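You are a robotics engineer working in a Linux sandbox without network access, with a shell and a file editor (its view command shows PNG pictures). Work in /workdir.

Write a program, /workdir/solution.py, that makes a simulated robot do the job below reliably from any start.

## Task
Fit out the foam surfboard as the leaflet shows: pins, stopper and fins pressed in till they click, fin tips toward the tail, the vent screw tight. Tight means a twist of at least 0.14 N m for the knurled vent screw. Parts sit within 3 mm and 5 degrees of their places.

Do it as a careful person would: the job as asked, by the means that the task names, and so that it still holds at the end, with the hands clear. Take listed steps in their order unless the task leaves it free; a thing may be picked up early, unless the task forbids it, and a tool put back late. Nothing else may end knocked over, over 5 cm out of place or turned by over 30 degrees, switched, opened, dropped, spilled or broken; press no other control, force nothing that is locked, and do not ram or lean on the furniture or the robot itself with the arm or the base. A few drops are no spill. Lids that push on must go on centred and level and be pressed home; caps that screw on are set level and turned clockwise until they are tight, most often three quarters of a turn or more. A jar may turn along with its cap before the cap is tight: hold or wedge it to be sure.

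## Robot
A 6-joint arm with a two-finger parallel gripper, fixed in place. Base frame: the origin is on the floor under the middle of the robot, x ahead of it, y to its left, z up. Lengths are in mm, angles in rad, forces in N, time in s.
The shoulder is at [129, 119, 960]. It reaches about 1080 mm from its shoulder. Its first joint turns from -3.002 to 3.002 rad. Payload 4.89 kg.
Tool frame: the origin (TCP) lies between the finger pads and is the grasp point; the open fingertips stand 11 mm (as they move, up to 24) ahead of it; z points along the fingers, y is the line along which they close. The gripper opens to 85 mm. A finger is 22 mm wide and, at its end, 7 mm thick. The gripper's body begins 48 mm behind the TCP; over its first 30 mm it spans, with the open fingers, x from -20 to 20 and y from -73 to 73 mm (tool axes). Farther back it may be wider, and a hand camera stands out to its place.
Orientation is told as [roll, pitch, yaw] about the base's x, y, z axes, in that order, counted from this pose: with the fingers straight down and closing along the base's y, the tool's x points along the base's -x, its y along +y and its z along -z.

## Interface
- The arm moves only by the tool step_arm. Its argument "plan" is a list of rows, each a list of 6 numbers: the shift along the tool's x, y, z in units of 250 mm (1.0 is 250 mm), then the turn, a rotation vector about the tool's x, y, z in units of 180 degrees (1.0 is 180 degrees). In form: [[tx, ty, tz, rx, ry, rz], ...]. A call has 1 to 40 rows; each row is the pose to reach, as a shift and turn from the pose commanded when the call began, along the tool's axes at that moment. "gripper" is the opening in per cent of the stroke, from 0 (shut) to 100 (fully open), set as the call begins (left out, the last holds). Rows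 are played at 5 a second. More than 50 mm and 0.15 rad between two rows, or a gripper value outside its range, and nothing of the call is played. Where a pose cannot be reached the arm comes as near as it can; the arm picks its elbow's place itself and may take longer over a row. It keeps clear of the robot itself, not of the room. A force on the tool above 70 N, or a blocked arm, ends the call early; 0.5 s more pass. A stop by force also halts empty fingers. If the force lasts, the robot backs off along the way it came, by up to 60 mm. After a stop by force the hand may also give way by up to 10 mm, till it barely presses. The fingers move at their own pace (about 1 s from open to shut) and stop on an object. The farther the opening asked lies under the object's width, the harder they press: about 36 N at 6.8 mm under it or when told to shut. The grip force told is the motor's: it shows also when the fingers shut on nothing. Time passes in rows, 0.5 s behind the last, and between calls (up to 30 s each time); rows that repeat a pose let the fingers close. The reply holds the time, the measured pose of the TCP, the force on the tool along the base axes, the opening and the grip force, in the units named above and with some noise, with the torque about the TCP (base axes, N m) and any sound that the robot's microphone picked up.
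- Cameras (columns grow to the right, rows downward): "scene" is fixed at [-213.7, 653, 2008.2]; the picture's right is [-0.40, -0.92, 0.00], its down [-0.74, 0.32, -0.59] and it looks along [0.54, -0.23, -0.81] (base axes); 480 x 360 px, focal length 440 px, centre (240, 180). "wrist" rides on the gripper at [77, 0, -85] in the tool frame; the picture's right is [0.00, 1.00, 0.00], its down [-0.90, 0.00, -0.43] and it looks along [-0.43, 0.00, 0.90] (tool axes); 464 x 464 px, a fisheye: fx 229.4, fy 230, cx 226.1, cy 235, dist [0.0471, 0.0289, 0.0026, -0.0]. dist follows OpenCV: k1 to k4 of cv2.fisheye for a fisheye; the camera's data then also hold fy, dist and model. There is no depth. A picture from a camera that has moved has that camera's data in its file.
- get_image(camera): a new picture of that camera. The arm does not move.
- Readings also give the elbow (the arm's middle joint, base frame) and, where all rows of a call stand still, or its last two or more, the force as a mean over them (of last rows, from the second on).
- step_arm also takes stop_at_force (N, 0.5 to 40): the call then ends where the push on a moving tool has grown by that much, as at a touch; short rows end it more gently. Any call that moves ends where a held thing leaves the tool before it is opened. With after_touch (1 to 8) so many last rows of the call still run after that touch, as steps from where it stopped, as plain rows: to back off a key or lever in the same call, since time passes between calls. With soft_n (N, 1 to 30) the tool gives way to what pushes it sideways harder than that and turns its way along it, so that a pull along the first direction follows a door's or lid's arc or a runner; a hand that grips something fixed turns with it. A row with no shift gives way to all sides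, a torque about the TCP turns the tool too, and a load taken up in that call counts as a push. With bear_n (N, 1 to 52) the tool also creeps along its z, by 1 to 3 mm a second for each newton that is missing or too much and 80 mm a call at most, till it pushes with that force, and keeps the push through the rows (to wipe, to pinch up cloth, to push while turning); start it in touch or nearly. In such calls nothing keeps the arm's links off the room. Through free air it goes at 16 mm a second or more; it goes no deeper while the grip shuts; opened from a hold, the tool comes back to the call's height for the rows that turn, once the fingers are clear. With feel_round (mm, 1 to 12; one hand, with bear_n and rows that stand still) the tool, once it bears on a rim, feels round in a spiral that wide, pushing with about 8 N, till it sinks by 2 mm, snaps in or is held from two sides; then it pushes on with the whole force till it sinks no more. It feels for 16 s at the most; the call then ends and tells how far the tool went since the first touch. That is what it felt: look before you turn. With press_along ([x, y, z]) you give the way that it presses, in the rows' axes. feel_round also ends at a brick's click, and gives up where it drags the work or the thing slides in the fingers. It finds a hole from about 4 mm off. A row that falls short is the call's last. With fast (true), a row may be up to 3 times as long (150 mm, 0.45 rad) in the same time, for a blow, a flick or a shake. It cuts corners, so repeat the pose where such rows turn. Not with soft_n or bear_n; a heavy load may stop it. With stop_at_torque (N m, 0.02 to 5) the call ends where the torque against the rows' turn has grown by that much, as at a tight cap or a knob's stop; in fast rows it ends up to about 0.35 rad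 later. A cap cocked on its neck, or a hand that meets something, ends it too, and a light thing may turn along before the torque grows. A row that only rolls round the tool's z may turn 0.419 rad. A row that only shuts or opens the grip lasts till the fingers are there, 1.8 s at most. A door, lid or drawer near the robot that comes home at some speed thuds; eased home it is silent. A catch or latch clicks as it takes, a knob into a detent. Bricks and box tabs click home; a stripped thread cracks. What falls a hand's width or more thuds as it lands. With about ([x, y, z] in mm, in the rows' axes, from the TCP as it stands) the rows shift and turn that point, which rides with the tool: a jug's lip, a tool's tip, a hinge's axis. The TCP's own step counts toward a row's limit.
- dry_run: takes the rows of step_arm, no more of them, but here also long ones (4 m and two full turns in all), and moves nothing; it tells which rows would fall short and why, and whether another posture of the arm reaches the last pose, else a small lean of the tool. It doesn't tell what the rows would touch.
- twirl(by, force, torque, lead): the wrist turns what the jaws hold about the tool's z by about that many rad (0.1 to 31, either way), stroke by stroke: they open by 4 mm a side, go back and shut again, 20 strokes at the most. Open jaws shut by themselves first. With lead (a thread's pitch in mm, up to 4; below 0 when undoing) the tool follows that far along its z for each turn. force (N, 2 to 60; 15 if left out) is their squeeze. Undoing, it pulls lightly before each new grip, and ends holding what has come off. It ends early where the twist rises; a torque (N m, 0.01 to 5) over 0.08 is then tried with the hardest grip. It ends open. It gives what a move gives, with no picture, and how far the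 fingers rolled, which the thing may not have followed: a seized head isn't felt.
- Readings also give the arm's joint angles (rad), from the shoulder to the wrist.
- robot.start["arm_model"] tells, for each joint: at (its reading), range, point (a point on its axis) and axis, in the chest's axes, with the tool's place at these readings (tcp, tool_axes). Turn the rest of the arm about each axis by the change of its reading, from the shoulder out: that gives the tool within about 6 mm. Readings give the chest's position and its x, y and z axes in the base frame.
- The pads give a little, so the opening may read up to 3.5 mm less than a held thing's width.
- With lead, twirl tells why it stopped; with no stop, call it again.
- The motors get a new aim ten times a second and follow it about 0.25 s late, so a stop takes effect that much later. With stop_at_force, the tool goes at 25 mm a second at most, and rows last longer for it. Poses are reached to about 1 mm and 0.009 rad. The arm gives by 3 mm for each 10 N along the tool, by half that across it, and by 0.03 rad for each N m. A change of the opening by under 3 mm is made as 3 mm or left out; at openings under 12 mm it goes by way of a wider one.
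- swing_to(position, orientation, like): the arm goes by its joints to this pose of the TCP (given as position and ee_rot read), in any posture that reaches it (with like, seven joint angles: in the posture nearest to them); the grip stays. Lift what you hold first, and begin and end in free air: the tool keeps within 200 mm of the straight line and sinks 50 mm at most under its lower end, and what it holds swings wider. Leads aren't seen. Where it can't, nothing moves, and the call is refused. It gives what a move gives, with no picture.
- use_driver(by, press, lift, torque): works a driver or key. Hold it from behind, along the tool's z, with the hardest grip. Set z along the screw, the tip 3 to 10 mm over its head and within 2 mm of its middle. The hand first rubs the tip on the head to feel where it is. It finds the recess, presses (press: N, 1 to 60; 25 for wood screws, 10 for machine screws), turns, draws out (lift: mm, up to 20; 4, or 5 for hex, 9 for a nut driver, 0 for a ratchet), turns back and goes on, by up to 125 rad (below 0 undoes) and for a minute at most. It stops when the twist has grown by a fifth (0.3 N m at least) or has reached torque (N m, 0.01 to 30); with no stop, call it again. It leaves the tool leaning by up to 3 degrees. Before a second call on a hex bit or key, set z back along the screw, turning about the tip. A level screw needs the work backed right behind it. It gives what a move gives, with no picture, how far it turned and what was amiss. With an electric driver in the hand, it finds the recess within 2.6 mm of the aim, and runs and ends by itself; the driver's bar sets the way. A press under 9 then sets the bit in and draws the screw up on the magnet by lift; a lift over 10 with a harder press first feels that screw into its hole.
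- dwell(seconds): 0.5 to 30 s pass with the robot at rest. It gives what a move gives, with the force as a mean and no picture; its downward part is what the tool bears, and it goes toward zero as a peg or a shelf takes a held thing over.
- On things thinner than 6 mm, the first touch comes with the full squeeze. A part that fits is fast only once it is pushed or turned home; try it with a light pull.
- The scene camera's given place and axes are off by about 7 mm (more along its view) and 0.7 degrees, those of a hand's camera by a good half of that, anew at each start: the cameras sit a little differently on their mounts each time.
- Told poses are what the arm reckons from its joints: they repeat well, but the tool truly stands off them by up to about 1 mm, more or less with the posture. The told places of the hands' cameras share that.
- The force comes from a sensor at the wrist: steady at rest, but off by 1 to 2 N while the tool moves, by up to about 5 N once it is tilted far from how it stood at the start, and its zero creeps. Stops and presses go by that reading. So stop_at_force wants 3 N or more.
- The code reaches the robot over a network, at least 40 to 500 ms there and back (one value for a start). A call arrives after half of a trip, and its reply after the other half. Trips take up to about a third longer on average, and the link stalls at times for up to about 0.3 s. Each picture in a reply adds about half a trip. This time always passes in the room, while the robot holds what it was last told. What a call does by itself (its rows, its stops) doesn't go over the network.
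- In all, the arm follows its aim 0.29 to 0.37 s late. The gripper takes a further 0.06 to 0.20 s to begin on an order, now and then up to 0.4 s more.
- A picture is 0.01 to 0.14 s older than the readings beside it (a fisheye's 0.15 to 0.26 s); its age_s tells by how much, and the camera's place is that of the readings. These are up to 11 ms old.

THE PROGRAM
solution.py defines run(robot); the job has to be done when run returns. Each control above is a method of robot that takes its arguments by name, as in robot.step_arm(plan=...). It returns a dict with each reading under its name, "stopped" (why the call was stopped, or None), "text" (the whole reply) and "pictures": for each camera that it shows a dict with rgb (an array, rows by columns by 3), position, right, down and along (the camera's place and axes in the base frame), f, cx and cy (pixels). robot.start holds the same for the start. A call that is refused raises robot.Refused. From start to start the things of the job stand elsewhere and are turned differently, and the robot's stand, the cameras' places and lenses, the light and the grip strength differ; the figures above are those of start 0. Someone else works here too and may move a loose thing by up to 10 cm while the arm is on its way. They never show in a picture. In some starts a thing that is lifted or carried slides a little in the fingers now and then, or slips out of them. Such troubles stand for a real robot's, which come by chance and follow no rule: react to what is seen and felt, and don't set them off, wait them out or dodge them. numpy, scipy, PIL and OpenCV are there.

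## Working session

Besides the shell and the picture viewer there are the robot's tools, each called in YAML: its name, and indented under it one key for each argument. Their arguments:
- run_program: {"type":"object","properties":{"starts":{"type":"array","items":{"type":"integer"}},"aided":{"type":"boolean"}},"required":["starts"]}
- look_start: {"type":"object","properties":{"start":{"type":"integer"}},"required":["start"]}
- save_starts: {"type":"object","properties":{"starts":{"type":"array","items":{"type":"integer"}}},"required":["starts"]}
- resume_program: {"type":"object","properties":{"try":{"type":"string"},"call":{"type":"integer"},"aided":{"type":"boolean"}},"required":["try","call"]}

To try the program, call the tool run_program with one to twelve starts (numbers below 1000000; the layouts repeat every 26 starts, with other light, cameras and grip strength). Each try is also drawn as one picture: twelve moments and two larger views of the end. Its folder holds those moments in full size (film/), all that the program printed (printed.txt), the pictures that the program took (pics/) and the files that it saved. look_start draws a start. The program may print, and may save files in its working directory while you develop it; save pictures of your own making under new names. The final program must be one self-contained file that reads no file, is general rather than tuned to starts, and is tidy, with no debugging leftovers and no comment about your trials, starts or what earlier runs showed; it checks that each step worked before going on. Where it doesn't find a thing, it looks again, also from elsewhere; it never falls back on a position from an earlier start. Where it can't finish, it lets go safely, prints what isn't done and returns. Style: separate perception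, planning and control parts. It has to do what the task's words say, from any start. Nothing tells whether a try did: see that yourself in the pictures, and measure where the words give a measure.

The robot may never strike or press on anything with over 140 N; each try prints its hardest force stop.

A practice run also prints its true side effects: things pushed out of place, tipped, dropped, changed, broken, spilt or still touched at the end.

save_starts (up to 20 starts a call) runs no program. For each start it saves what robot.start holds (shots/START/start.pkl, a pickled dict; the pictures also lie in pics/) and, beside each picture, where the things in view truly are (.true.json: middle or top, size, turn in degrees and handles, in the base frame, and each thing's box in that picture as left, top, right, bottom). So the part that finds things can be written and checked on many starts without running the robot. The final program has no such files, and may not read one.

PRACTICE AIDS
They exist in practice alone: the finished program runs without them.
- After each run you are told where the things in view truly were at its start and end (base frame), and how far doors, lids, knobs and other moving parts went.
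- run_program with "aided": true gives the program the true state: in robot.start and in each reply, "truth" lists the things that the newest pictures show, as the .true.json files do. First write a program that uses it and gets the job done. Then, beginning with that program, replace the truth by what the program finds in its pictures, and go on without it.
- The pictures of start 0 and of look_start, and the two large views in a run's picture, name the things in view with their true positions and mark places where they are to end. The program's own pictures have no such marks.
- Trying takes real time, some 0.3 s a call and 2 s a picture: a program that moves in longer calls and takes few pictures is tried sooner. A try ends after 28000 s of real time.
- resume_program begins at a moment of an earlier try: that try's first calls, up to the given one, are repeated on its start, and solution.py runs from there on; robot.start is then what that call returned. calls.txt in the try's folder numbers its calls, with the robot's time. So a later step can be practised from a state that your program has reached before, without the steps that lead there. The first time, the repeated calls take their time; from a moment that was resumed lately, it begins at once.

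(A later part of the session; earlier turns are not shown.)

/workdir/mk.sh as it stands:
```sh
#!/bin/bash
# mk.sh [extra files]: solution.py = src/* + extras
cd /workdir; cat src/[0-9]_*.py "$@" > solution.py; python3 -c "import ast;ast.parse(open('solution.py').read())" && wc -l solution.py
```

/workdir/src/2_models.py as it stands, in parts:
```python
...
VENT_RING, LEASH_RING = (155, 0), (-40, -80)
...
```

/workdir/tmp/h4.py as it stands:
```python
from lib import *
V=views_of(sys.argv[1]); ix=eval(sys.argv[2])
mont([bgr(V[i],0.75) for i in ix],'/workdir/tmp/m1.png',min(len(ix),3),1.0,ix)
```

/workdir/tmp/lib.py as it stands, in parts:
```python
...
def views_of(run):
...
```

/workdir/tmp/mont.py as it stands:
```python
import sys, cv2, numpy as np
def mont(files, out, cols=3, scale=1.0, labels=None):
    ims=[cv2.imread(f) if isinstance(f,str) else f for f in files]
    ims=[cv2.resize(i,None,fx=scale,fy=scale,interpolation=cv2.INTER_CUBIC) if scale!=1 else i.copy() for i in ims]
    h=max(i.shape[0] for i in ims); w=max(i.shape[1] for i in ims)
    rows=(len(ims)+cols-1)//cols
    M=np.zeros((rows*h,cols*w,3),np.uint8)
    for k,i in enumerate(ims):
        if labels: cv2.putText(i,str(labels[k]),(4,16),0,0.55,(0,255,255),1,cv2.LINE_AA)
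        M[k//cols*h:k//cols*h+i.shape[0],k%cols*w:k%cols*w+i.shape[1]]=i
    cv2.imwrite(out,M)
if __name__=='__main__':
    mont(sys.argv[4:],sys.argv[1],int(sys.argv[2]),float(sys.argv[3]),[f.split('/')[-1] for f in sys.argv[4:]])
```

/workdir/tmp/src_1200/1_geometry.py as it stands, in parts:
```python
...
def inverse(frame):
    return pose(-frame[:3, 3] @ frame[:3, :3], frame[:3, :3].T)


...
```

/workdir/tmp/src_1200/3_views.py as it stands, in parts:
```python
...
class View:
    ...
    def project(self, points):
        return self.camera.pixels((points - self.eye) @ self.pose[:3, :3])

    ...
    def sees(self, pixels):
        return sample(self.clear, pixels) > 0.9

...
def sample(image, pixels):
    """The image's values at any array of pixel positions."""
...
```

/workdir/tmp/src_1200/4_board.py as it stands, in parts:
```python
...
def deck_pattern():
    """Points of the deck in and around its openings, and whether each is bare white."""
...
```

```bash
cd /workdir && grep -v "^look" $(ls -d runs/*_start403 | tail -1)/log.txt | tail -60 | cut -c1-210
```

```text
> fill centre fin
 #1 step_arm 7  t 973.8 p [171.5 285.4 137.7] F [1.1, 0.0, -0.2] T [0.03, 0.11, 0.0] w 32.0 
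 #2 step_arm 2  t 975.2 p [172.3 284.6  68.3] F [0.6, -0.1, -0.6] T [0.03, 0.06, 0.01] w 32.0 
 #5 step_arm 5  t 979.0 p [163.8 471.3  67.8] F [1.5, -0.8, -0.3] T [0.16, 0.19, 0.0] w 32.0 
= examine q0.96 centre fin [139.8, 379.6, -68.1] h-0.3 lean0.0 true-est ([0.4, 1.0, 0.1], 0)
> move fit tilt [-0.0, 0.0] yaw-0 -> [0.0, 0.0] yaw-0 at [0.0, 0.0, 8.0] w7  0s
 #8 step_arm 1  t 982.1 p [164.4 471.4  73.3] F [0.5, -1.0, -1.3] T [0.18, 0.03, 0.01] w 32.0 
 #9 step_arm 3 {'gripper': 37.6} t 983.7 p [138.9 379.1  71.9] F [1.1, -0.4, -0.7] T [0.06, 0.12, -0.02] w 32.0 
 #12 step_arm 19 {'stop_at_force': 6} t 990.3 p [140.4 379.3  -3.2] F [0.3, -0.3, -0.7] T [0.1, 0.0, -0.01] w 32.0 
 #13 step_arm 3 {'stop_at_force': 6} t 991.9 p [140.3 379.5 -12.4] F [0.6, -0.8, -0.9] T [0.14, 0.08, 0.01] w 32.0 
 #14 step_arm 1 {'gripper': 0.0} t 993.9 p [140.3 379.8 -12.4] F [-0.1, 0.1, -0.7] T [0.11, 0.06, 0.01] w 6.4 mean force: [0.55, -0.47, -0.74]
= take centre fin [139.8, 379.7, -68.2] h-0.3 lean0.0 true-est ([0.5, 0.9, 0.2], 1)
 #15 step_arm 6 {'stop_at_force': 15} t 996.1 p [140.4 379.8   9. ] F [1.0, 0.1, -1.9] T [0.0, 0.12, -0.01] w 6.4 
 #16 step_arm 5  t 998.3 p [139.9 379.8 110.4] F [0.4, -0.4, -1.4] T [0.07, 0.05, -0.02] w 6.4 
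 #17 step_arm 9  t 1001.1 p [-34.1 250.  109.7] F [0.5, -1.6, -0.4] T [0.11, -0.02, 0.19] w 6.4 
 #18 step_arm 10  t 1004.1 p [-34.2  -0.2 109.2] F [-0.5, -1.9, -1.3] T [0.21, -0.2, 0.13] w 6.4 
 #19 step_arm 10 {'stop_at_force': 4} t 1007.0 p [-33.5   0.   71.8] F [0.4, -2.1, -0.8] T [0.21, -0.07, 0.22] w 6.4 
 #20 step_arm 24 {'stop_at_force': 4} t 1008.7 p [-32.9   0.3  67.7] F [0.5, -1.6, 0.2] T [0.18, -0.13, 0.17] w 6.4 stopped in row 3: the force on the tool changed by as much as was asked; 
 #21 step_arm 1 {'gripper': 37.6} t 1010.5 p [-33.    0.4  67.7] F [0.3, -1.6, 0.0] T [0.12, -0.06, 0.17] w 32.0 mean force: [0.45, -1.79, -0.3]
 #22 step_arm 3 {'stop_at_force': 12} t 1012.1 p [-33.    0.2  79.8] F [0.5, -2.2, -0.5] T [0.21, -0.07, 0.21] w 32.0 
 #23 step_arm 12 {'stop_at_force': 12} t 1015.5 p [-33.2   0.6 124.7] F [-0.1, -1.3, -1.3] T [0.21, -0.2, 0.12] w 32.0 
 #24 step_arm 1  t 1016.6 p [-33.2   0.4 146.4] F [-0.2, -2.0, -0.1] T [0.17, -0.12, 0.14] w 32.0 
 #25 step_arm 7  t 1019.0 p [ -0.3  95.1 147.1] F [0.3, -0.4, -0.3] T [0.07, 0.01, 0.01] w 32.0 
 #28 step_arm 5  t 1022.8 p [ -0.8 -94.9 147.4] F [0.6, -0.2, -0.4] T [0.02, 0.07, 0.01] w 32.0 
= examine q0.96 centre fin [4.6, 0.4, 28.9] h0.3 lean54.1 true-est ([-34.4, 0.3, -27.0], 55)
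> move fit tilt [1.0, -54.0] yaw0 -> [0.0, 0.0] yaw-0 at [0.0, 0.0, 8.0] w7  0s
 #31 step_arm 8 {'gripper': 37.6} t 1027.2 p [-40.9   0.5 146.8] F [0.3, -2.2, -0.1] T [0.14, -0.1, 0.24] w 32.0 
 #32 step_arm 1  t 1028.4 p [-4.090e+01  1.000e-01  1.151e+02] F [-0.3, -2.1, 0.0] T [0.14, -0.13, 0.19] w 32.0 
 #35 step_arm 12 {'stop_at_force': 6} t 1033.6 p [-41.2   0.2  70.4] F [0.0, -2.0, -0.2] T [0.16, -0.13, 0.21] w 32.0 
 #36 step_arm 3 {'stop_at_force': 6} t 1035.2 p [-41.    0.1  61.9] F [-0.5, -2.3, 0.1] T [0.16, -0.15, 0.2] w 32.0 
 #37 step_arm 1 {'gripper': 0.0} t 1037.0 p [-41.    0.1  61.8] F [-0.2, -2.2, 0.1] T [0.16, -0.12, 0.22] w 6.4 mean force: [-0.36, -2.35, -0.12]
= take centre fin [4.5, 0.6, 28.9] h0.3 lean54.1 true-est ([-34.2, 0.1, -26.9], 55)
 #38 step_arm 12 {'stop_at_force': 15} t 1040.3 p [-41.2  -0.4 107.8] F [-0.1, -2.4, -1.2] T [0.22, -0.17, 0.21] w 6.4 
 #39 step_arm 1  t 1041.5 p [-41.3  -0.2 114.8] F [-0.1, -3.0, -0.8] T [0.22, -0.12, 0.25] w 6.4 
 #40 step_arm 8  t 1044.2 p [ 1.000e-01 -1.000e-01  1.157e+02] F [0.6, -0.8, -1.1] T [0.15, 0.05, -0.01] w 6.4 
 #41 step_arm 7 {'stop_at_force': 4} t 1046.5 p [ 0.5 -0.7 91.5] F [0.8, -0.7, -1.8] T [0.14, 0.08, 0.0] w 6.4 
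 #42 step_arm 1  t 1047.7 p [ 0.1  0.  90.8] F [1.0, -0.5, -1.4] T [0.08, 0.11, -0.01] w 6.4 
 #43 step_arm 2 {'stop_at_force': 4} t 1049.1 p [-0.   0.1 83.2] F [0.8, 0.0, -0.7] T [0.02, 0.07, 0.0] w 6.4 
 #44 step_arm 4 {'stop_at_force': 4} t 1050.9 p [-0.5  0.3 76. ] F [0.3, -0.1, -1.2] T [0.14, 0.22, 0.0] w 6.4 stopped in row 4: the force on the tool changed by as much as was asked; 
= touch_down [0.0, 0.0, 0.0] depth 3.2 true ([0.3, 0.4, 1.1], 1)
 #45 step_arm 13 {'bear_n': 24} t 1054.5 p [-0.7  0.6 62.5] F [-9.3, -3.9, 25.3] T [0.23, 0.0, 0.04] w 6.4 mean force: [-6.29, -3.18, 17.09] | heard: snap
 #46 step_arm 1  t 1055.6 p [-0.7  0.6 62.6] F [-6.3, -1.9, 10.4] T [0.16, -0.03, 0.04] w 6.4 
 #47 step_arm 1 {'gripper': 37.6} t 1058.1 p [-0.6  0.7 62.6] F [0.0, -0.6, -0.6] T [0.11, -0.06, 0.01] w 32.0 mean force: [0.18, -0.58, -0.71]
 #48 step_arm 3 {'stop_at_force': 12} t 1059.7 p [-0.1 -0.1 69.8] F [0.5, -0.4, -1.2] T [0.07, 0.03, -0.04] w 32.0 
 #49 step_arm 13 {'stop_at_force': 12} t 1063.2 p [-6.000e-01  1.000e-01  1.194e+02] F [0.2, -0.1, -0.7] T [0.05, -0.03, -0.02] w 32.0 
 #50 step_arm 1  t 1064.5 p [ -0.6   0.4 143.5] F [0.7, -0.3, -0.5] T [0.05, 0.09, -0.01] w 32.0 
 #51 step_arm 3  t 1066.0 p [ 31.9  95.7 142.7] F [1.1, 0.1, -0.3] T [0.03, 0.12, -0.01] w 32.0 
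 #54 step_arm 5  t 1069.7 p [ 32.2 -95.2 143.5] F [0.4, -0.3, -0.4] T [0.05, 0.02, 0.0] w 32.0 
= sits_right q0.99 [-0.2, -0.2, -0.1] [0.1, 0.2, -0.3] true ([0.7, 1.5, -0.0], 0)
```

```bash
cd /workdir && ./mk.sh && awk 'length>120{print FILENAME": "FNR": "length}' src/*.py; python3 -m pyflakes solution.py 2>&1 | head; python3 - <<'EOF'
import ast,re,collections
s=open('/workdir/solution.py').read(); t=ast.parse(s)
names=[n.name for n in ast.walk(t) if isinstance(n,(ast.FunctionDef,ast.ClassDef))]+[x.id for n in t.body if isinstance(n,ast.Assign) for tt in n.targets for x in ast.walk(tt) if isinstance(x,ast.Name)]
for n in set(names):
    if len(re.findall(r'\b'+n+r'\b',s))<2 and not n.startswith('__'): print('unused',n)
EOF
./mk.sh dev/log.py dev/t1.py
```

```text
1951 solution.py
python3.13: No module named pyflakes
unused run
2031 solution.py
```

run_program:
  starts: [412,413,414,415,416,417,418,419,420,421,422,423]

```text
start 412: the program ran to its end; ended at 1161 s after 552 calls; force stops 0; side effects: none; picture: runs/055_start412/film.png
truly, at the start (base frame, mm): fin box middle [378.0, 530.0, 752.0], turned -43.0 degrees; fin box middle [333.0, 572.0, 752.0], turned -46.0 degrees; fin box middle [265.0, 647.0, 752.0], turned -61.0 degrees; push pin middle [732.0, 174.0, 765.0], turned -45.0 degrees; push pin middle [775.0, 132.0, 765.0], turned -45.0 degrees; push pin middle [768.0, 210.0, 765.0], turned -45.0 degrees; push pin middle [810.0, 167.0, 765.0], turned -45.0 degrees; push pin middle [803.0, 245.0, 765.0], turned -45.0 degrees; push pin middle [846.0, 203.0, 765.0], turned -45.0 degrees; knurled vent screw middle [842.0, 284.0, 769.0], turned -45.0 degrees; leash stopper middle [884.0, 241.0, 768.0], turned -45.0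 degrees; centre fin middle [403.0, 757.0, 810.0], turned -45.0 degrees; side fin middle [446.0, 715.0, 805.0], turned -45.0 degrees; side fin middle [488.0, 673.0, 805.0], turned -45.0 degrees
truly, at the end (base frame, mm): fin box middle [580.0, 397.0, 826.0], turned -45.0 degrees; fin box middle [579.0, 568.0, 826.0], turned -45.0 degrees; fin box middle [752.0, 396.0, 826.0], turned -45.0 degrees; push pin middle [535.0, 352.0, 835.0], turned -44.0 degrees; push pin middle [797.0, 441.0, 835.0], turned -35.0 degrees; push pin middle [534.0, 523.0, 835.0], turned -44.0 degrees; push pin middle [706.0, 350.0, 835.0], turned -45.0 degrees; push pin middle [626.0, 442.0, 835.0], turned -45.0 degrees; push pin middle [624.0, 613.0, 835.0], turned -45.0 degrees; knurled vent screw middle [690.0, 507.0, 831.0], turned -39.0 degrees; leash stopper middle [609.0, 312.0, 830.0], turned -45.0 degrees; centre fin middle [573.0, 390.0, 886.0], turned -45.0 degrees; side fin middle [572.0, 561.0, 881.0], turned -45.0 degrees; side fin middle [744.0, 389.0, 881.0], turned -45.0 degrees
The board is fitted out.

start 413: the program ran to its end; ended at 1074 s after 837 calls; force stops 0; side effects: none; picture: runs/055_start413/film.png
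truly, at the start (base frame, mm): fin box middle [411.0, 520.0, 752.0], turned -40.0 degrees; fin box middle [370.0, 575.0, 752.0], turned -47.0 degrees; fin box middle [266.0, 663.0, 752.0], turned -54.0 degrees; push pin middle [733.0, 174.0, 765.0], turned -45.0 degrees; push pin middle [775.0, 132.0, 765.0], turned -45.0 degrees; push pin middle [768.0, 209.0, 765.0], turned -45.0 degrees; push pin middle [810.0, 167.0, 765.0], turned -45.0 degrees; push pin middle [803.0, 245.0, 765.0], turned -45.0 degrees; push pin middle [846.0, 202.0, 765.0], turned -45.0 degrees; knurled vent screw middle [842.0, 284.0, 769.0], turned -45.0 degrees; leash stopper middle [885.0, 241.0, 768.0], turned -45.0 degrees; centre fin middle [404.0, 757.0, 810.0], turned -45.0 degrees; side fin middle [446.0, 715.0, 805.0], turned -45.0 degrees; side fin middle [489.0, 672.0, 805.0], turned -45.0 degrees
truly, at the end (base frame, mm): fin box middle [579.0, 568.0, 826.0], turned -45.0 degrees; push pin middle [775.0, 132.0, 765.0], turned -45.0 degrees; push pin middle [534.0, 523.0, 835.0], turned -45.0 degrees; push pin middle [790.0, 207.0, 777.0], turned 31.0 degrees; knurled vent screw middle [842.0, 284.0, 769.0], turned -45.0 degrees; leash stopper middle [885.0, 241.0, 768.0], turned -45.0 degrees; centre fin middle [404.0, 757.0, 810.0], turned -45.0 degrees; side fin middle [446.0, 715.0, 805.0], turned -45.0 degrees; side fin middle [489.0, 672.0, 805.0], turned -45.0 degrees; leaflet middle [1124.0, 250.0, 873.0], turned -51.0 degrees
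centre fin box: the fin box was moved
right rear pin: the part slipped out of the fingers
right rear pin: the fingers met something beside the pin
right rear pin: the fingers met something beside the pin
right rear pin: the fingers met something beside the pin
right rear pin: the fingers met something beside the pin
right rear pin: the fingers met something beside the pin
right rear pin: the fingers met something beside the pin
right rear pin: the fingers met something beside the pin
right rear pin: the fingers met something beside the pin
right rear pin: the fingers met something beside the pin
right rear pin: the fingers met something beside the pin
right rear pin: the fingers met something beside the pin
right rear pin: the fingers met something beside the pin
right rear pin: the fingers met something beside the pin
Stopped: the right rear pin could not be fitted
Not done: right rear pin, right front pin, vent screw, leash stopper, right fin, left fin, centre fin

start 414: the program ran to its end; ended at 914 s after 559 calls; force stops 0; side effects: none; picture: runs/055_start414/film.png
truly, at the start (base frame, mm): fin box middle [418.0, 534.0, 752.0], turned -53.0 degrees; fin box middle [332.0, 594.0, 752.0], turned -39.0 degrees; fin box middle [267.0, 665.0, 752.0], turned -43.0 degrees; push pin middle [733.0, 174.0, 765.0], turned -45.0 degrees; push pin middle [768.0, 209.0, 765.0], turned -45.0 degrees; push pin middle [803.0, 245.0, 765.0], turned -45.0 degrees; knurled vent screw middle [842.0, 284.0, 769.0], turned -45.0 degrees; leash stopper middle [885.0, 241.0, 768.0], turned -45.0 degrees; centre fin middle [404.0, 757.0, 810.0], turned -45.0 degrees; side fin middle [446.0, 715.0, 805.0], turned -45.0 degrees; side fin middle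 [489.0, 672.0, 805.0], turned -45.0 degrees
truly, at the end (base frame, mm): fin box middle [581.0, 397.0, 826.0], turned -45.0 degrees; fin box middle [579.0, 568.0, 826.0], turned -45.0 degrees; fin box middle [752.0, 396.0, 826.0], turned -45.0 degrees; push pin middle [535.0, 351.0, 835.0], turned -45.0 degrees; push pin middle [797.0, 441.0, 835.0], turned -45.0 degrees; push pin middle [534.0, 523.0, 835.0], turned -45.0 degrees; push pin middle [706.0, 350.0, 835.0], turned -45.0 degrees; push pin middle [626.0, 442.0, 835.0], turned -46.0 degrees; push pin middle [624.0, 613.0, 835.0], turned -45.0 degrees; knurled vent screw middle [690.0, 506.0, 831.0], turned -45.0 degrees; leash stopper middle [609.0, 312.0, 830.0], turned -45.0 degrees; centre fin middle [574.0, 390.0, 886.0], turned -44.0 degrees; side fin middle [572.0, 561.0, 881.0], turned -45.0 degrees; side fin middle [745.0, 388.0, 881.0], turned -45.0 degrees
The board is fitted out.

start 415: the program ran to its end; ended at 1026 s after 575 calls; force stops 0; side effects: none; picture: runs/055_start415/film.png
truly, at the start (base frame, mm): fin box middle [471.0, 565.0, 752.0], turned -48.0 degrees; fin box middle [345.0, 577.0, 752.0], turned -43.0 degrees; fin box middle [252.0, 666.0, 752.0], turned -54.0 degrees; push pin middle [732.0, 174.0, 765.0], turned -45.0 degrees; push pin middle [768.0, 210.0, 765.0], turned -45.0 degrees; push pin middle [810.0, 167.0, 765.0], turned -45.0 degrees; push pin middle [803.0, 245.0, 765.0], turned -45.0 degrees; push pin middle [846.0, 203.0, 765.0], turned -45.0 degrees; knurled vent screw middle [842.0, 284.0, 769.0], turned -45.0 degrees; leash stopper middle [884.0, 241.0, 768.0], turned -45.0 degrees; centre fin middle [403.0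, 757.0, 810.0], turned -45.0 degrees; side fin middle [446.0, 715.0, 805.0], turned -45.0 degrees; side fin middle [488.0, 673.0, 805.0], turned -45.0 degrees
truly, at the end (base frame, mm): fin box middle [752.0, 396.0, 826.0], turned -45.0 degrees; fin box middle [581.0, 397.0, 826.0], turned -45.0 degrees; fin box middle [579.0, 568.0, 826.0], turned -45.0 degrees; push pin middle [535.0, 352.0, 835.0], turned -45.0 degrees; push pin middle [797.0, 441.0, 835.0], turned -45.0 degrees; push pin middle [534.0, 523.0, 835.0], turned -46.0 degrees; push pin middle [706.0, 350.0, 835.0], turned -46.0 degrees; push pin middle [626.0, 442.0, 835.0], turned -45.0 degrees; push pin middle [624.0, 613.0, 835.0], turned -45.0 degrees; knurled vent screw middle [690.0, 507.0, 831.0], turned -40.0 degrees; leash stopper middle [609.0, 312.0, 830.0], turned -32.0 degrees; centre fin middle [573.0, 390.0, 886.0], turned -45.0 degrees; side fin middle [572.0, 561.0, 881.0], turned -45.0 degrees; side fin middle [744.0, 389.0, 881.0], turned -45.0 degrees
The board is fitted out.

start 416: the program ran to its end; ended at 992 s after 618 calls; force stops 0; side effects: none; picture: runs/055_start416/film.png
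truly, at the start (base frame, mm): fin box middle [392.0, 549.0, 752.0], turned -36.0 degrees; fin box middle [336.0, 595.0, 752.0], turned -50.0 degrees; fin box middle [276.0, 650.0, 752.0], turned -42.0 degrees; push pin middle [733.0, 174.0, 765.0], turned -45.0 degrees; push pin middle [775.0, 132.0, 765.0], turned -45.0 degrees; push pin middle [768.0, 209.0, 765.0], turned -45.0 degrees; push pin middle [810.0, 167.0, 765.0], turned -45.0 degrees; push pin middle [803.0, 245.0, 765.0], turned -45.0 degrees; push pin middle [846.0, 202.0, 765.0], turned -45.0 degrees; knurled vent screw middle [842.0, 284.0, 769.0], turned -45.0 degrees; leash stopper middle [885.0, 241.0, 768.0], turned -45.0 degrees; centre fin middle [404.0, 757.0, 810.0], turned -45.0 degrees; side fin middle [446.0, 715.0, 805.0], turned -45.0 degrees; side fin middle [489.0, 672.0, 805.0], turned -45.0 degrees
truly, at the end (base frame, mm): fin box middle [580.0, 397.0, 826.0], turned -45.0 degrees; fin box middle [580.0, 568.0, 826.0], turned -45.0 degrees; fin box middle [752.0, 395.0, 826.0], turned -45.0 degrees; push pin middle [535.0, 351.0, 835.0], turned -45.0 degrees; push pin middle [797.0, 441.0, 835.0], turned -45.0 degrees; push pin middle [534.0, 523.0, 835.0], turned -46.0 degrees; push pin middle [706.0, 350.0, 835.0], turned -45.0 degrees; push pin middle [626.0, 442.0, 835.0], turned -45.0 degrees; push pin middle [624.0, 613.0, 835.0], turned -45.0 degrees; knurled vent screw middle [690.0, 506.0, 831.0], turned 6.0 degrees; leash stopper middle [609.0, 312.0, 830.0], turned -45.0 degrees; centre fin middle [573.0, 390.0, 886.0], turned -45.0 degrees; side fin middle [572.0, 561.0, 881.0], turned -45.0 degrees; side fin middle [745.0, 388.0, 881.0], turned -45.0 degrees
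vent screw: the part slipped out of the fingers
The board is fitted out.

start 417: the program ran to its end; ended at 1046 s after 599 calls; force stops 0; side effects: none; picture: runs/055_start417/film.png
truly, at the start (base frame, mm): fin box middle [414.0, 519.0, 752.0], turned -47.0 degrees; fin box middle [357.0, 568.0, 752.0], turned -42.0 degrees; fin box middle [288.0, 648.0, 752.0], turned -53.0 degrees; push pin middle [732.0, 174.0, 765.0], turned -45.0 degrees; push pin middle [775.0, 132.0, 765.0], turned -45.0 degrees; push pin middle [768.0, 210.0, 765.0], turned -45.0 degrees; push pin middle [810.0, 167.0, 765.0], turned -45.0 degrees; push pin middle [803.0, 245.0, 765.0], turned -45.0 degrees; push pin middle [846.0, 203.0, 765.0], turned -45.0 degrees; knurled vent screw middle [842.0, 284.0, 769.0], turned -45.0 degrees; leash stopper middle [884.0, 241.0, 768.0], turned -45.0 degrees; centre fin middle [403.0, 757.0, 810.0], turned -45.0 degrees; side fin middle [446.0, 715.0, 805.0], turned -45.0 degrees; side fin middle [488.0, 673.0, 805.0], turned -45.0 degrees
truly, at the end (base frame, mm): fin box middle [751.0, 395.0, 826.0], turned -45.0 degrees; fin box middle [581.0, 397.0, 826.0], turned -45.0 degrees; fin box middle [579.0, 568.0, 826.0], turned -45.0 degrees; push pin middle [535.0, 352.0, 835.0], turned -45.0 degrees; push pin middle [797.0, 441.0, 835.0], turned -45.0 degrees; push pin middle [534.0, 523.0, 835.0], turned -50.0 degrees; push pin middle [706.0, 350.0, 835.0], turned -46.0 degrees; push pin middle [626.0, 442.0, 835.0], turned -45.0 degrees; push pin middle [624.0, 613.0, 835.0], turned -45.0 degrees; knurled vent screw middle [690.0, 507.0, 831.0], turned -47.0 degrees; leash stopper middle [609.0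, 312.0, 830.0], turned -45.0 degrees; centre fin middle [573.0, 390.0, 886.0], turned -45.0 degrees; side fin middle [572.0, 561.0, 881.0], turned -44.0 degrees; side fin middle [744.0, 389.0, 881.0], turned -45.0 degrees
centre fin: the centre fin went in aslant
The board is fitted out.

start 418: the program ran to its end; ended at 1135 s after 567 calls; force stops 0; side effects: none; picture: runs/055_start418/film.png
truly, at the start (base frame, mm): fin box middle [613.0, -130.0, 752.0], turned -93.0 degrees; fin box middle [549.0, -30.0, 752.0], turned -97.0 degrees; fin box middle [554.0, 51.0, 752.0], turned -82.0 degrees; push pin middle [541.0, -595.0, 765.0], turned -90.0 degrees; push pin middle [541.0, -655.0, 765.0], turned -90.0 degrees; push pin middle [591.0, -595.0, 765.0], turned -90.0 degrees; push pin middle [591.0, -655.0, 765.0], turned -90.0 degrees; push pin middle [641.0, -595.0, 765.0], turned -90.0 degrees; push pin middle [641.0, -655.0, 765.0], turned -90.0 degrees; knurled vent screw middle [696.0, -595.0, 769.0], turned -90.0 degrees; leash stopper middle [696.0, -655.0, 768.0], turned -90.0 degrees; centre fin middle [721.0, 50.0, 810.0], turned -90.0 degrees; side fin middle [721.0, -10.0, 805.0], turned -90.0 degrees; side fin middle [721.0, -70.0, 805.0], turned -90.0 degrees
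truly, at the end (base frame, mm): fin box middle [711.0, -452.0, 826.0], turned -90.0 degrees; fin box middle [591.0, -330.0, 826.0], turned -90.0 degrees; fin box middle [711.0, -208.0, 826.0], turned -90.0 degrees; push pin middle [527.0, -330.0, 835.0], turned -90.0 degrees; push pin middle [775.0, -452.0, 835.0], turned -90.0 degrees; push pin middle [647.0, -208.0, 835.0], turned -90.0 degrees; push pin middle [647.0, -452.0, 835.0], turned -90.0 degrees; push pin middle [655.0, -330.0, 835.0], turned -90.0 degrees; push pin middle [775.0, -208.0, 835.0], turned -90.0 degrees; knurled vent screw middle [746.0, -330.0, 831.0], turned -89.0 degrees; leash stopper middle [551.0, -410.0, 830.0], turned -90.0 degrees; centre fin middle [581.0, -330.0, 886.0], turned -90.0 degrees; side fin middle [701.0, -208.0, 881.0], turned -90.0 degrees; side fin middle [701.0, -452.0, 881.0], turned -90.0 degrees
The board is fitted out.

start 419: the program ran to its end; ended at 1192 s after 658 calls; force stops 0; side effects: none; picture: runs/055_start419/film.png
truly, at the start (base frame, mm): fin box middle [417.0, 512.0, 752.0], turned -26.0 degrees; fin box middle [342.0, 579.0, 752.0], turned -49.0 degrees; fin box middle [255.0, 665.0, 752.0], turned -42.0 degrees; push pin middle [732.0, 174.0, 765.0], turned -45.0 degrees; push pin middle [775.0, 132.0, 765.0], turned -45.0 degrees; push pin middle [768.0, 210.0, 765.0], turned -45.0 degrees; push pin middle [810.0, 167.0, 765.0], turned -45.0 degrees; push pin middle [803.0, 245.0, 765.0], turned -45.0 degrees; push pin middle [846.0, 203.0, 765.0], turned -45.0 degrees; knurled vent screw middle [842.0, 284.0, 769.0], turned -45.0 degrees; leash stopper middle [884.0, 241.0, 768.0], turned -45.0 degrees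; centre fin middle [403.0, 757.0, 810.0], turned -45.0 degrees; side fin middle [446.0, 715.0, 805.0], turned -45.0 degrees; side fin middle [488.0, 673.0, 805.0], turned -45.0 degrees
truly, at the end (base frame, mm): fin box middle [752.0, 396.0, 826.0], turned -45.0 degrees; fin box middle [580.0, 397.0, 826.0], turned -45.0 degrees; fin box middle [579.0, 568.0, 826.0], turned -45.0 degrees; push pin middle [535.0, 352.0, 835.0], turned -45.0 degrees; push pin middle [797.0, 441.0, 835.0], turned -45.0 degrees; push pin middle [534.0, 523.0, 835.0], turned -44.0 degrees; push pin middle [706.0, 350.0, 835.0], turned -44.0 degrees; push pin middle [626.0, 442.0, 835.0], turned -45.0 degrees; push pin middle [624.0, 613.0, 835.0], turned -46.0 degrees; knurled vent screw middle [690.0, 507.0, 831.0], turned -45.0 degrees; leash stopper middle [609.0, 312.0, 830.0], turned -44.0 degrees; centre fin middle [573.0, 390.0, 886.0], turned -45.0 degrees; side fin middle [572.0, 561.0, 881.0], turned -45.0 degrees; side fin middle [744.0, 388.0, 881.0], turned -45.0 degrees
left fin: the part slipped out of the fingers
The board is fitted out.

start 420: the program ran to its end; ended at 995 s after 569 calls; force stops 0; side effects: none; picture: runs/055_start420/film.png
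truly, at the start (base frame, mm): fin box middle [672.0, 62.0, 752.0], turned -78.0 degrees; fin box middle [660.0, 168.0, 752.0], turned -90.0 degrees; fin box middle [655.0, 258.0, 752.0], turned -89.0 degrees; push pin middle [641.0, -395.0, 765.0], turned -90.0 degrees; push pin middle [641.0, -455.0, 765.0], turned -90.0 degrees; push pin middle [691.0, -395.0, 765.0], turned -90.0 degrees; push pin middle [691.0, -455.0, 765.0], turned -90.0 degrees; push pin middle [741.0, -455.0, 765.0], turned -90.0 degrees; knurled vent screw middle [796.0, -395.0, 769.0], turned -90.0 degrees; leash stopper middle [796.0, -455.0, 768.0], turned -90.0 degrees; centre fin middle [821.0, 250.0, 810.0], turned -90.0 degrees; side fin middle [821.0, 190.0, 805.0], turned -90.0 degrees; side fin middle [821.0, 130.0, 805.0], turned -90.0 degrees
truly, at the end (base frame, mm): fin box middle [811.0, -252.0, 826.0], turned -90.0 degrees; fin box middle [691.0, -130.0, 826.0], turned -90.0 degrees; fin box middle [811.0, -8.0, 826.0], turned -90.0 degrees; push pin middle [627.0, -130.0, 835.0], turned -90.0 degrees; push pin middle [875.0, -252.0, 835.0], turned -83.0 degrees; push pin middle [747.0, -8.0, 835.0], turned -90.0 degrees; push pin middle [747.0, -252.0, 835.0], turned -90.0 degrees; push pin middle [755.0, -130.0, 835.0], turned -89.0 degrees; push pin middle [875.0, -8.0, 835.0], turned -90.0 degrees; knurled vent screw middle [846.0, -130.0, 831.0], turned -88.0 degrees; leash stopper middle [651.0, -210.0, 830.0], turned -90.0 degrees; centre fin middle [681.0, -130.0, 886.0], turned -90.0 degrees; side fin middle [801.0, -8.0, 881.0], turned -90.0 degrees; side fin middle [801.0, -252.0, 881.0], turned -90.0 degrees
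The board is fitted out.

start 421: the program ran to its end; ended at 444 s after 275 calls; force stops 0; side effects: none; picture: runs/055_start421/film.png
truly, at the start (base frame, mm): fin box middle [648.0, 69.0, 752.0], turned -81.0 degrees; fin box middle [660.0, 162.0, 752.0], turned -108.0 degrees; fin box middle [665.0, 246.0, 752.0], turned -85.0 degrees; push pin middle [641.0, -395.0, 765.0], turned -90.0 degrees; push pin middle [641.0, -455.0, 765.0], turned -90.0 degrees; push pin middle [691.0, -395.0, 765.0], turned -90.0 degrees; push pin middle [691.0, -455.0, 765.0], turned -90.0 degrees; push pin middle [741.0, -395.0, 765.0], turned -90.0 degrees; push pin middle [741.0, -455.0, 765.0], turned -90.0 degrees; knurled vent screw middle [796.0, -395.0, 769.0], turned -90.0 degrees; leash stopper middle [796.0, -455.0, 768.0], turned -90.0 degrees; centre fin middle [821.0, 250.0, 810.0], turned -90.0 degrees; side fin middle [821.0, 190.0, 805.0], turned -90.0 degrees; side fin middle [821.0, 130.0, 805.0], turned -90.0 degrees
truly, at the end (base frame, mm): fin box middle [683.0, 157.0, 752.0], turned -78.0 degrees; fin box middle [691.0, -130.0, 826.0], turned -90.0 degrees; fin box middle [811.0, -9.0, 826.0], turned -90.0 degrees; push pin middle [641.0, -395.0, 765.0], turned -90.0 degrees; push pin middle [641.0, -455.0, 765.0], turned -90.0 degrees; push pin middle [691.0, -395.0, 765.0], turned -90.0 degrees; push pin middle [691.0, -455.0, 765.0], turned -90.0 degrees; push pin middle [741.0, -395.0, 765.0], turned -90.0 degrees; push pin middle [741.0, -455.0, 765.0], turned -90.0 degrees; knurled vent screw middle [796.0, -395.0, 769.0], turned -90.0 degrees; leash stopper middle [796.0, -455.0, 768.0], turned -90.0 degrees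; centre fin middle [821.0, 250.0, 810.0], turned -90.0 degrees; side fin middle [821.0, 190.0, 805.0], turned -90.0 degrees; side fin middle [821.0, 130.0, 805.0], turned -90.0 degrees; leaflet middle [1004.0, -562.0, 873.0], turned -79.0 degrees
right fin box: the fin box was moved
Stopped: not found: fin box
Not done: right fin box, centre rear pin, centre front pin, left rear pin, left front pin, right rear pin, right front pin, vent screw, leash stopper, right fin, left fin, centre fin

start 422: the program ran to its end; ended at 1007 s after 571 calls; force stops 0; side effects: none; picture: runs/055_start422/film.png
truly, at the start (base frame, mm): fin box middle [486.0, 446.0, 752.0], turned -44.0 degrees; fin box middle [357.0, 422.0, 752.0], turned -52.0 degrees; fin box middle [276.0, 492.0, 752.0], turned -13.0 degrees; push pin middle [733.0, 33.0, 765.0], turned -45.0 degrees; push pin middle [775.0, -10.0, 765.0], turned -45.0 degrees; push pin middle [768.0, 68.0, 765.0], turned -45.0 degrees; push pin middle [810.0, 26.0, 765.0], turned -45.0 degrees; push pin middle [803.0, 104.0, 765.0], turned -45.0 degrees; push pin middle [846.0, 61.0, 765.0], turned -45.0 degrees; knurled vent screw middle [842.0, 142.0, 769.0], turned -45.0 degrees; leash stopper middle [885.0, 100.0, 768.0], turned -45.0 degrees; centre fin middle [404.0, 616.0, 810.0], turned -45.0 degrees; side fin middle [446.0, 574.0, 805.0], turned -45.0 degrees; side fin middle [488.0, 531.0, 805.0], turned -45.0 degrees
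truly, at the end (base frame, mm): fin box middle [752.0, 254.0, 826.0], turned -45.0 degrees; fin box middle [581.0, 255.0, 826.0], turned -45.0 degrees; fin box middle [579.0, 427.0, 826.0], turned -45.0 degrees; push pin middle [535.0, 210.0, 835.0], turned -45.0 degrees; push pin middle [797.0, 299.0, 835.0], turned -45.0 degrees; push pin middle [534.0, 381.0, 835.0], turned -45.0 degrees; push pin middle [706.0, 209.0, 835.0], turned -45.0 degrees; push pin middle [626.0, 301.0, 835.0], turned -45.0 degrees; push pin middle [624.0, 472.0, 835.0], turned -45.0 degrees; knurled vent screw middle [690.0, 365.0, 831.0], turned -43.0 degrees; leash stopper middle [609.0, 171.0, 830.0], turned -46.0 degrees; centre fin middle [573.0, 248.0, 886.0], turned -45.0 degrees; side fin middle [572.0, 420.0, 881.0], turned -45.0 degrees; side fin middle [745.0, 247.0, 881.0], turned -45.0 degrees
The board is fitted out.

start 423: the program ran to its end; ended at 997 s after 560 calls; force stops 0; side effects: none; picture: runs/055_start423/film.png
truly, at the start (base frame, mm): fin box middle [392.0, 531.0, 752.0], turned -53.0 degrees; fin box middle [339.0, 574.0, 752.0], turned -46.0 degrees; fin box middle [294.0, 634.0, 752.0], turned -52.0 degrees; push pin middle [733.0, 174.0, 765.0], turned -45.0 degrees; push pin middle [775.0, 132.0, 765.0], turned -45.0 degrees; push pin middle [768.0, 209.0, 765.0], turned -45.0 degrees; push pin middle [810.0, 167.0, 765.0], turned -45.0 degrees; push pin middle [803.0, 245.0, 765.0], turned -45.0 degrees; push pin middle [846.0, 202.0, 765.0], turned -45.0 degrees; knurled vent screw middle [842.0, 284.0, 769.0], turned -45.0 degrees; leash stopper middle [885.0, 241.0, 768.0], turned -45.0 degrees; centre fin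 middle [404.0, 757.0, 810.0], turned -45.0 degrees; side fin middle [446.0, 715.0, 805.0], turned -45.0 degrees; side fin middle [489.0, 672.0, 805.0], turned -45.0 degrees
truly, at the end (base frame, mm): fin box middle [580.0, 396.0, 826.0], turned -45.0 degrees; fin box middle [579.0, 568.0, 826.0], turned -45.0 degrees; fin box middle [752.0, 395.0, 826.0], turned -45.0 degrees; push pin middle [535.0, 351.0, 835.0], turned -45.0 degrees; push pin middle [797.0, 441.0, 835.0], turned -46.0 degrees; push pin middle [534.0, 523.0, 835.0], turned -46.0 degrees; push pin middle [706.0, 350.0, 835.0], turned -45.0 degrees; push pin middle [626.0, 442.0, 835.0], turned -45.0 degrees; push pin middle [624.0, 613.0, 835.0], turned -45.0 degrees; knurled vent screw middle [690.0, 506.0, 831.0], turned -45.0 degrees; leash stopper middle [609.0, 312.0, 830.0], turned -45.0 degrees; centre fin middle [574.0, 390.0, 886.0], turned -45.0 degrees; side fin middle [572.0, 561.0, 881.0], turned -45.0 degrees; side fin middle [745.0, 388.0, 881.0], turned -45.0 degrees
The board is fitted out.
```

```bash
cd /workdir && grep -n -v "^look" runs/055_start413/log.txt | awk '/slipped out/{f=1} f' | grep -v "step_arm [0-9]*  t" | head -42 | cut -c1-200; echo ======; grep -v "step_arm [0-9]*  t" runs/055_start421/log.txt | awk '/fill right fin box/{f=1} f' | head -30 | cut -c1-170
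```

```text
======
> fill right fin box
look 39 peek < close_views < examine < g
look 40 peek < close_views < examine < g
= examine q0.61 fin box [-43.8, 198.7, -74.6] h8.7 lean0.0 true-est None
> move drag tilt [3.0, -19.0] yaw9 -> [3.0, -19.0] yaw9 at [-44.0, 219.0, -75.0] w34  1s
 #163 step_arm 4 {'gripper': 55.3} t 266.6 p [-89.  192.7   8.7] F [0.4, 0.0, -1.3] T [0.01, -0.01, 0.01] w 47.7 
look 41 take < g < advance < fill
!! take Lost('the fin box was moved')
 #167 step_arm 1 {'gripper': 71.4} t 271.1 p [-88.2 191.7 -28.5] F [-0.4, -0.5, -1.0] T [0.07, -0.11, 0.02] w 60.5 mean force: [-0.42, -0.52, -1.07]
 #168 step_arm 3 {'stop_at_force': 12} t 272.7 p [-88.3 191.5 -17.2] F [0.4, -0.3, -1.4] T [0.04, 0.0, 0.0] w 60.5 
 #169 step_arm 12 {'stop_at_force': 12} t 276.1 p [-88.5 191.8  28.5] F [0.0, -0.1, -2.0] T [0.01, -0.08, 0.01] w 60.5 
> scan 60 199 ['fin box']
look 42 peek < scan < g < search
look 43 peek < scan < g < search
look 44 peek < scan < g < search
look 45 peek < scan < g < search
> scan 60 310 ['fin box']
look 46 peek < scan < g < search
look 47 peek < scan < g < search
look 48 peek < scan < g < search
look 49 peek < scan < g < search
> scan 60 0 ['fin box']
look 50 peek < scan < g < search
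look 51 peek < scan < g < search
look 52 peek < scan < g < search
look 53 peek < scan < g < search
> scan 330 330 ['fin box']
look 54 peek < scan < g < search
look 55 peek < scan < g < search
look 56 peek < scan < g < search
```

```bash
cd /workdir && grep -n "examine q\|> move\|!!\|> fill\|> scan" runs/055_start421/log.txt | head -30 | cut -c1-170; echo; grep -n "examine q\|> move\|!!\|> fill\|> scan" runs/055_start413/log.txt | awk '/right rear pin/{f=1} f' | head -16 | cut -c1-200; cd tmp; python3 h4.py 055_start421 "[39,40,41,42,44,45]"
```

```text
31:> scan 60 -310 ['fin box', 'pin', 'vent screw', 'leash stopper', 'side fin', 'centre fin']
40:> scan 60 310 ['fin box', 'pin', 'vent screw', 'leash stopper', 'side fin', 'centre fin']
50:> scan 60 280 ['centre fin']
64:= examine q0.90 centre fin [139.6, 380.4, -68.5] h0.1 lean0.0 true-est None
65:> fill centre fin box
66:> move fit tilt [-0.0, -0.0] yaw-19 -> [0.0, 0.0] yaw-0 at [0.0, 0.0, 0.0] w34  0s
72:= examine q0.80 fin box [-31.6, 291.2, -74.6] h161.6 lean0.0 true-est None
73:> move fit tilt [-0.0, -0.0] yaw-18 -> [0.0, 0.0] yaw-0 at [0.0, 0.0, 0.0] w34  0s
100:> fill left fin box
101:> move fit tilt [0.0, -0.0] yaw5 -> [0.0, 0.0] yaw-0 at [120.0, 122.0, 0.0] w34  0s
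107:= examine q0.71 fin box [-27.1, 375.2, -74.5] h-174.7 lean0.0 true-est None
108:> move fit tilt [0.0, -0.0] yaw5 -> [0.0, 0.0] yaw-0 at [120.0, 122.0, 0.0] w34  0s
136:> fill right fin box
143:= examine q0.61 fin box [-43.8, 198.7, -74.6] h8.7 lean0.0 true-est None
144:> move drag tilt [3.0, -19.0] yaw9 -> [3.0, -19.0] yaw9 at [-44.0, 219.0, -75.0] w34  1s
148:!! take Lost('the fin box was moved')
152:> scan 60 199 ['fin box']
162:> scan 60 310 ['fin box']
171:> scan 60 0 ['fin box']
180:> scan 330 330 ['fin box']
191:> scan 330 0 ['fin box']
202:> scan 60 540 ['fin box']
214:> scan 60 -310 ['fin box']
224:> scan 60 -540 ['fin box']
234:!! fill Unfinished('not found: fin box')

358:> fill right rear pin
359:> move fit tilt [-0.0, 0.0] yaw0 -> [0.0, 0.0] yaw-0 at [56.0, -122.0, 8.0] w18  0s
365:= examine q1.00 pin [0.1, -324.9, -62.5] h0.0 lean0.0 true-est None
366:> move fit tilt [-0.0, -0.0] yaw0 -> [0.0, 0.0] yaw-0 at [56.0, -122.0, 8.0] w18  0s
380:> scan 60 -243 ['pin']
395:= examine q0.94 pin [15.5, -282.0, -53.1] h140.4 lean90.0 true-est None
396:> move stick tilt [-46.0, 16.0] yaw71 -> [-21.0, -36.0] yaw-30 at [56.0, -122.0, 8.0] w18  0s
400:= examine q0.94 pin [15.2, -282.0, -53.0] h140.8 lean90.0 true-est None
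401:> move stick tilt [-46.0, 15.0] yaw72 -> [-21.0, -36.0] yaw-30 at [56.0, -122.0, 8.0] w18  0s
406:!! take Lost('the fingers met something beside the pin')
410:> scan 60 -282 ['pin']
425:= examine q0.97 pin [15.3, -281.7, -53.2] h72.1 lean90.0 true-est None
426:> move stick tilt [-46.0, 16.0] yaw71 -> [-21.0, -36.0] yaw-30 at [56.0, -122.0, 8.0] w18  0s
433:= examine q0.95 pin [15.4, -281.9, -53.3] h72.1 lean90.0 true-est None
434:> move stick tilt [-46.0, 16.0] yaw71 -> [-21.0, -36.0] yaw-30 at [56.0, -122.0, 8.0] w18  0s
439:!! take Lost('the fingers met something beside the pin')
```

View /workdir/tmp/m1.png

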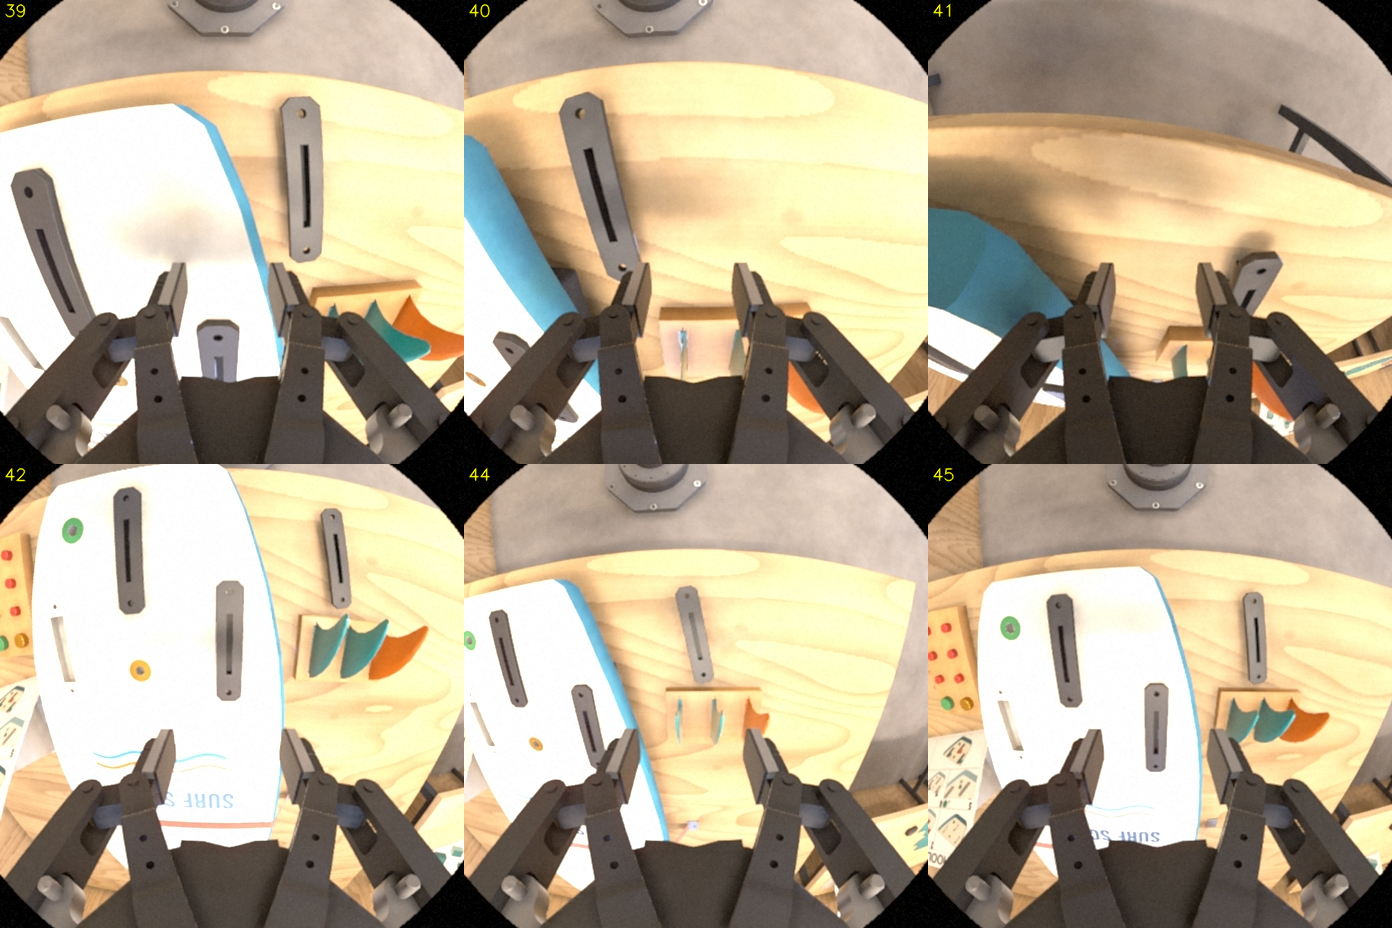

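```bash
cd /workdir/tmp && cat > ex1.py <<'EOF'
from lib import *
import re
rows=[]
for d in sorted(glob.glob('/workdir/runs/*/views.pkl')):
    run=os.path.dirname(d); n=int(os.path.basename(run)[:3])
    if n not in (39,40,46,47,55): continue
    try: V=views_of(run)
    except Exception as e: continue
    C=[v for v in V if 'measure_board' in v.meta['tag']][-8:]
    if len(V)<30: continue
    last=V[25].meta
    for v in C:
        v.told=inverse(last['frame'])@v.meta['frame']@v.told; v.tool=inverse(last['frame'])@v.meta['frame']@v.tool; v.pose=v.told@last['mount']
    ring=np.array([(LEASH_RING[0]+12*math.cos(a),LEASH_RING[1]+12*math.sin(a),0) for a in np.arange(12)*math.pi/6])
    pts,bare=deck_pattern()
    def med(P): 
        return np.median(np.vstack([sample(v.rgb,v.project(P))[v.sees(v.project(P))] for v in C]),axis=0)
    deck,gr=med(pts[bare]),med(ring)
    q=[float(x) for x in re.findall(r'examine q([\d.]+) fin box',open(run+'/log.txt').read())][:3]
    rows.append((last['white'].max(),os.path.basename(run),deck.round(),gr.round(),(gr/deck).round(2),q))
for r in sorted(rows,key=lambda r:r[2][1])[::1]: print(r[1],r[2].astype(int),r[3].astype(int),r[4],r[5])
EOF
python3 ex1.py | cut -c1-110
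```

```text
040_start215 [195 170 143] [49 93 46] [0.25 0.55 0.32] [0.86, 0.84, 0.77]
047_start404 [200 170 144] [54 96 48] [0.27 0.56 0.34] [0.86, 0.88, 0.94]
055_start413 [202 171 147] [45 85 45] [0.22 0.5  0.3 ] [0.8, 0.82, 0.82]
055_start418 [192 173 154] [43 86 47] [0.22 0.5  0.3 ] [0.89, 0.86, 0.87]
047_start410 [201 174 147] [45 88 44] [0.22 0.5  0.3 ] [0.91, 0.92, 0.9]
055_start415 [207 179 162] [49 91 52] [0.24 0.51 0.32] [0.86, 0.9, 0.9]
055_start419 [208 182 157] [51 94 50] [0.24 0.52 0.32] [0.8, 0.82, 0.93]
040_start206 [215 184 160] [50 91 48] [0.23 0.49 0.3 ] [0.83, 0.83, 0.8]
055_start416 [219 185 154] [51 92 48] [0.23 0.49 0.31] [0.86, 0.81, 0.76]
046_start224 [225 186 162] [52 92 48] [0.23 0.5  0.3 ] [0.92, 0.86, 0.84]
039_start202 [225 188 156] [55 99 49] [0.24 0.52 0.31] [0.85, 0.83, 0.84]
046_start222 [223 195 164] [53 89 47] [0.24 0.45 0.29] [0.78, 0.84, 0.87]
046_start218 [226 196 163] [58 99 53] [0.26 0.5  0.33] [0.84, 0.83, 0.9]
046_start225 [225 196 165] [ 57 105  55] [0.25 0.54 0.33] [0.86, 0.91, 0.92]
040_start207 [224 197 165] [ 58 100  51] [0.26 0.51 0.31] [0.77, 0.76, 0.89]
047_start405 [221 197 165] [48 91 47] [0.22 0.46 0.29] [0.83, 0.78, 0.86]
047_start403 [229 199 172] [56 99 51] [0.24 0.5  0.3 ] [0.9, 0.8, 0.8]
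055_start420 [221 199 173] [ 58 102  53] [0.26 0.51 0.3 ] [0.77, 0.78, 0.86]
047_start408 [222 200 179] [ 57 106  60] [0.26 0.53 0.34] [0.82, 0.78, 0.83]
040_start210 [228 202 171] [ 58 109  54] [0.25 0.54 0.31] [0.79, 0.8, 0.94]
047_start407 [231 202 173] [52 98 52] [0.22 0.49 0.3 ] [0.84, 0.9, 0.89]
040_start212 [219 203 184] [52 99 57] [0.24 0.49 0.31] [0.86, 0.85, 0.84]
046_start223 [239 204 172] [ 58 109  53] [0.24 0.53 0.31] [0.89, 0.78, 0.82]
047_start406 [234 204 177] [ 54 104  55] [0.23 0.51 0.31] [0.87, 0.85, 0.78]
046_start220 [227 205 176] [ 58 104  52] [0.26 0.51 0.3 ] [0.82, 0.79, 0.79]
047_start409 [217 205 177] [ 53 104  57] [0.25 0.51 0.32] [0.9, 0.86, 0.89]
040_start211 [233 206 172] [ 54 101  50] [0.23 0.49 0.29] [0.8, 0.78, 0.79]
055_start414 [236 206 175] [ 64 110  57] [0.27 0.53 0.33] [0.83, 0.82, 0.83]
046_start219 [226 207 177] [54 96 53] [0.24 0.46 0.3 ] [0.93, 0.84, 0.86]
047_start411 [238 207 173] [ 55 103  50] [0.23 0.5  0.29] [0.81, 0.82, 0.77]
046_start221 [241 208 173] [ 61 107  54] [0.25 0.51 0.31] [0.84, 0.79, 0.82]
039_start205 [225 211 185] [ 56 106  59] [0.25 0.5  0.32] [0.83, 0.79, 0.88]
046_start216 [245 212 174] [ 61 107  52] [0.25 0.5  0.3 ] [0.85, 0.82, 0.89]
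046_start326 [235 213 183] [ 64 115  60] [0.27 0.54 0.33] [0.83, 0.91, 0.88]
047_start402 [238 213 185] [ 66 116  63] [0.28 0.54 0.34] [0.86, 0.83, 0.81]
040_start214 [227 214 190] [ 56 105  56] [0.25 0.49 0.3 ] [0.85, 0.95, 0.9]
047_start401 [242 214 179] [ 55 102  53] [0.23 0.48 0.3 ] [0.87, 0.84, 0.81]
039_start203 [241 217 190] [ 57 112  60] [0.24 0.51 0.31] [0.82, 0.83, 0.76]
039_start204 [228 217 198] [ 68 115  65] [0.3  0.53 0.33] [0.94, 0.89, 0.86]
055_start412 [231 219 190] [ 64 116  57] [0.28 0.53 0.3 ] [0.85, 0.86, 0.87]
055_start422 [232 220 190] [ 59 111  58] [0.25 0.5  0.3 ] [0.92, 0.95, 0.91]
039_start201 [239 221 189] [ 66 115  60] [0.28 0.52 0.32] [0.87, 0.88, 0.86]
055_start417 [232 221 188] [ 59 106  54] [0.25 0.48 0.29] [0.83, 0.77, 0.81]
047_start400 [251 223 189] [ 61 113  59] [0.24 0.51 0.31] [0.87, 0.84, 0.9]
040_start213 [240 226 193] [ 64 113  63] [0.27 0.5  0.33] [0.87, 0.83, 0.93]
040_start208 [245 227 191] [ 69 122  63] [0.28 0.54 0.33] [0.91, 0.87, 0.83]
055_start423 [254 227 190] [ 62 105  53] [0.24 0.46 0.28] [0.82, 0.83, 0.81]
046_start217 [255 229 186] [ 71 120  61] [0.28 0.52 0.33] [0.86, 0.86, 0.88]
046_start321 [255 237 216] [ 76 126  71] [0.3  0.53 0.33] [0.89, 0.83, 0.84]
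039_start200 [254 238 209] [ 61 118  64] [0.24 0.5  0.31] [0.85, 0.87, 0.84]
055_start421 [255 255 254] [ 94 174  98] [0.37 0.68 0.39] [0.8, 0.71, 0.61]
```

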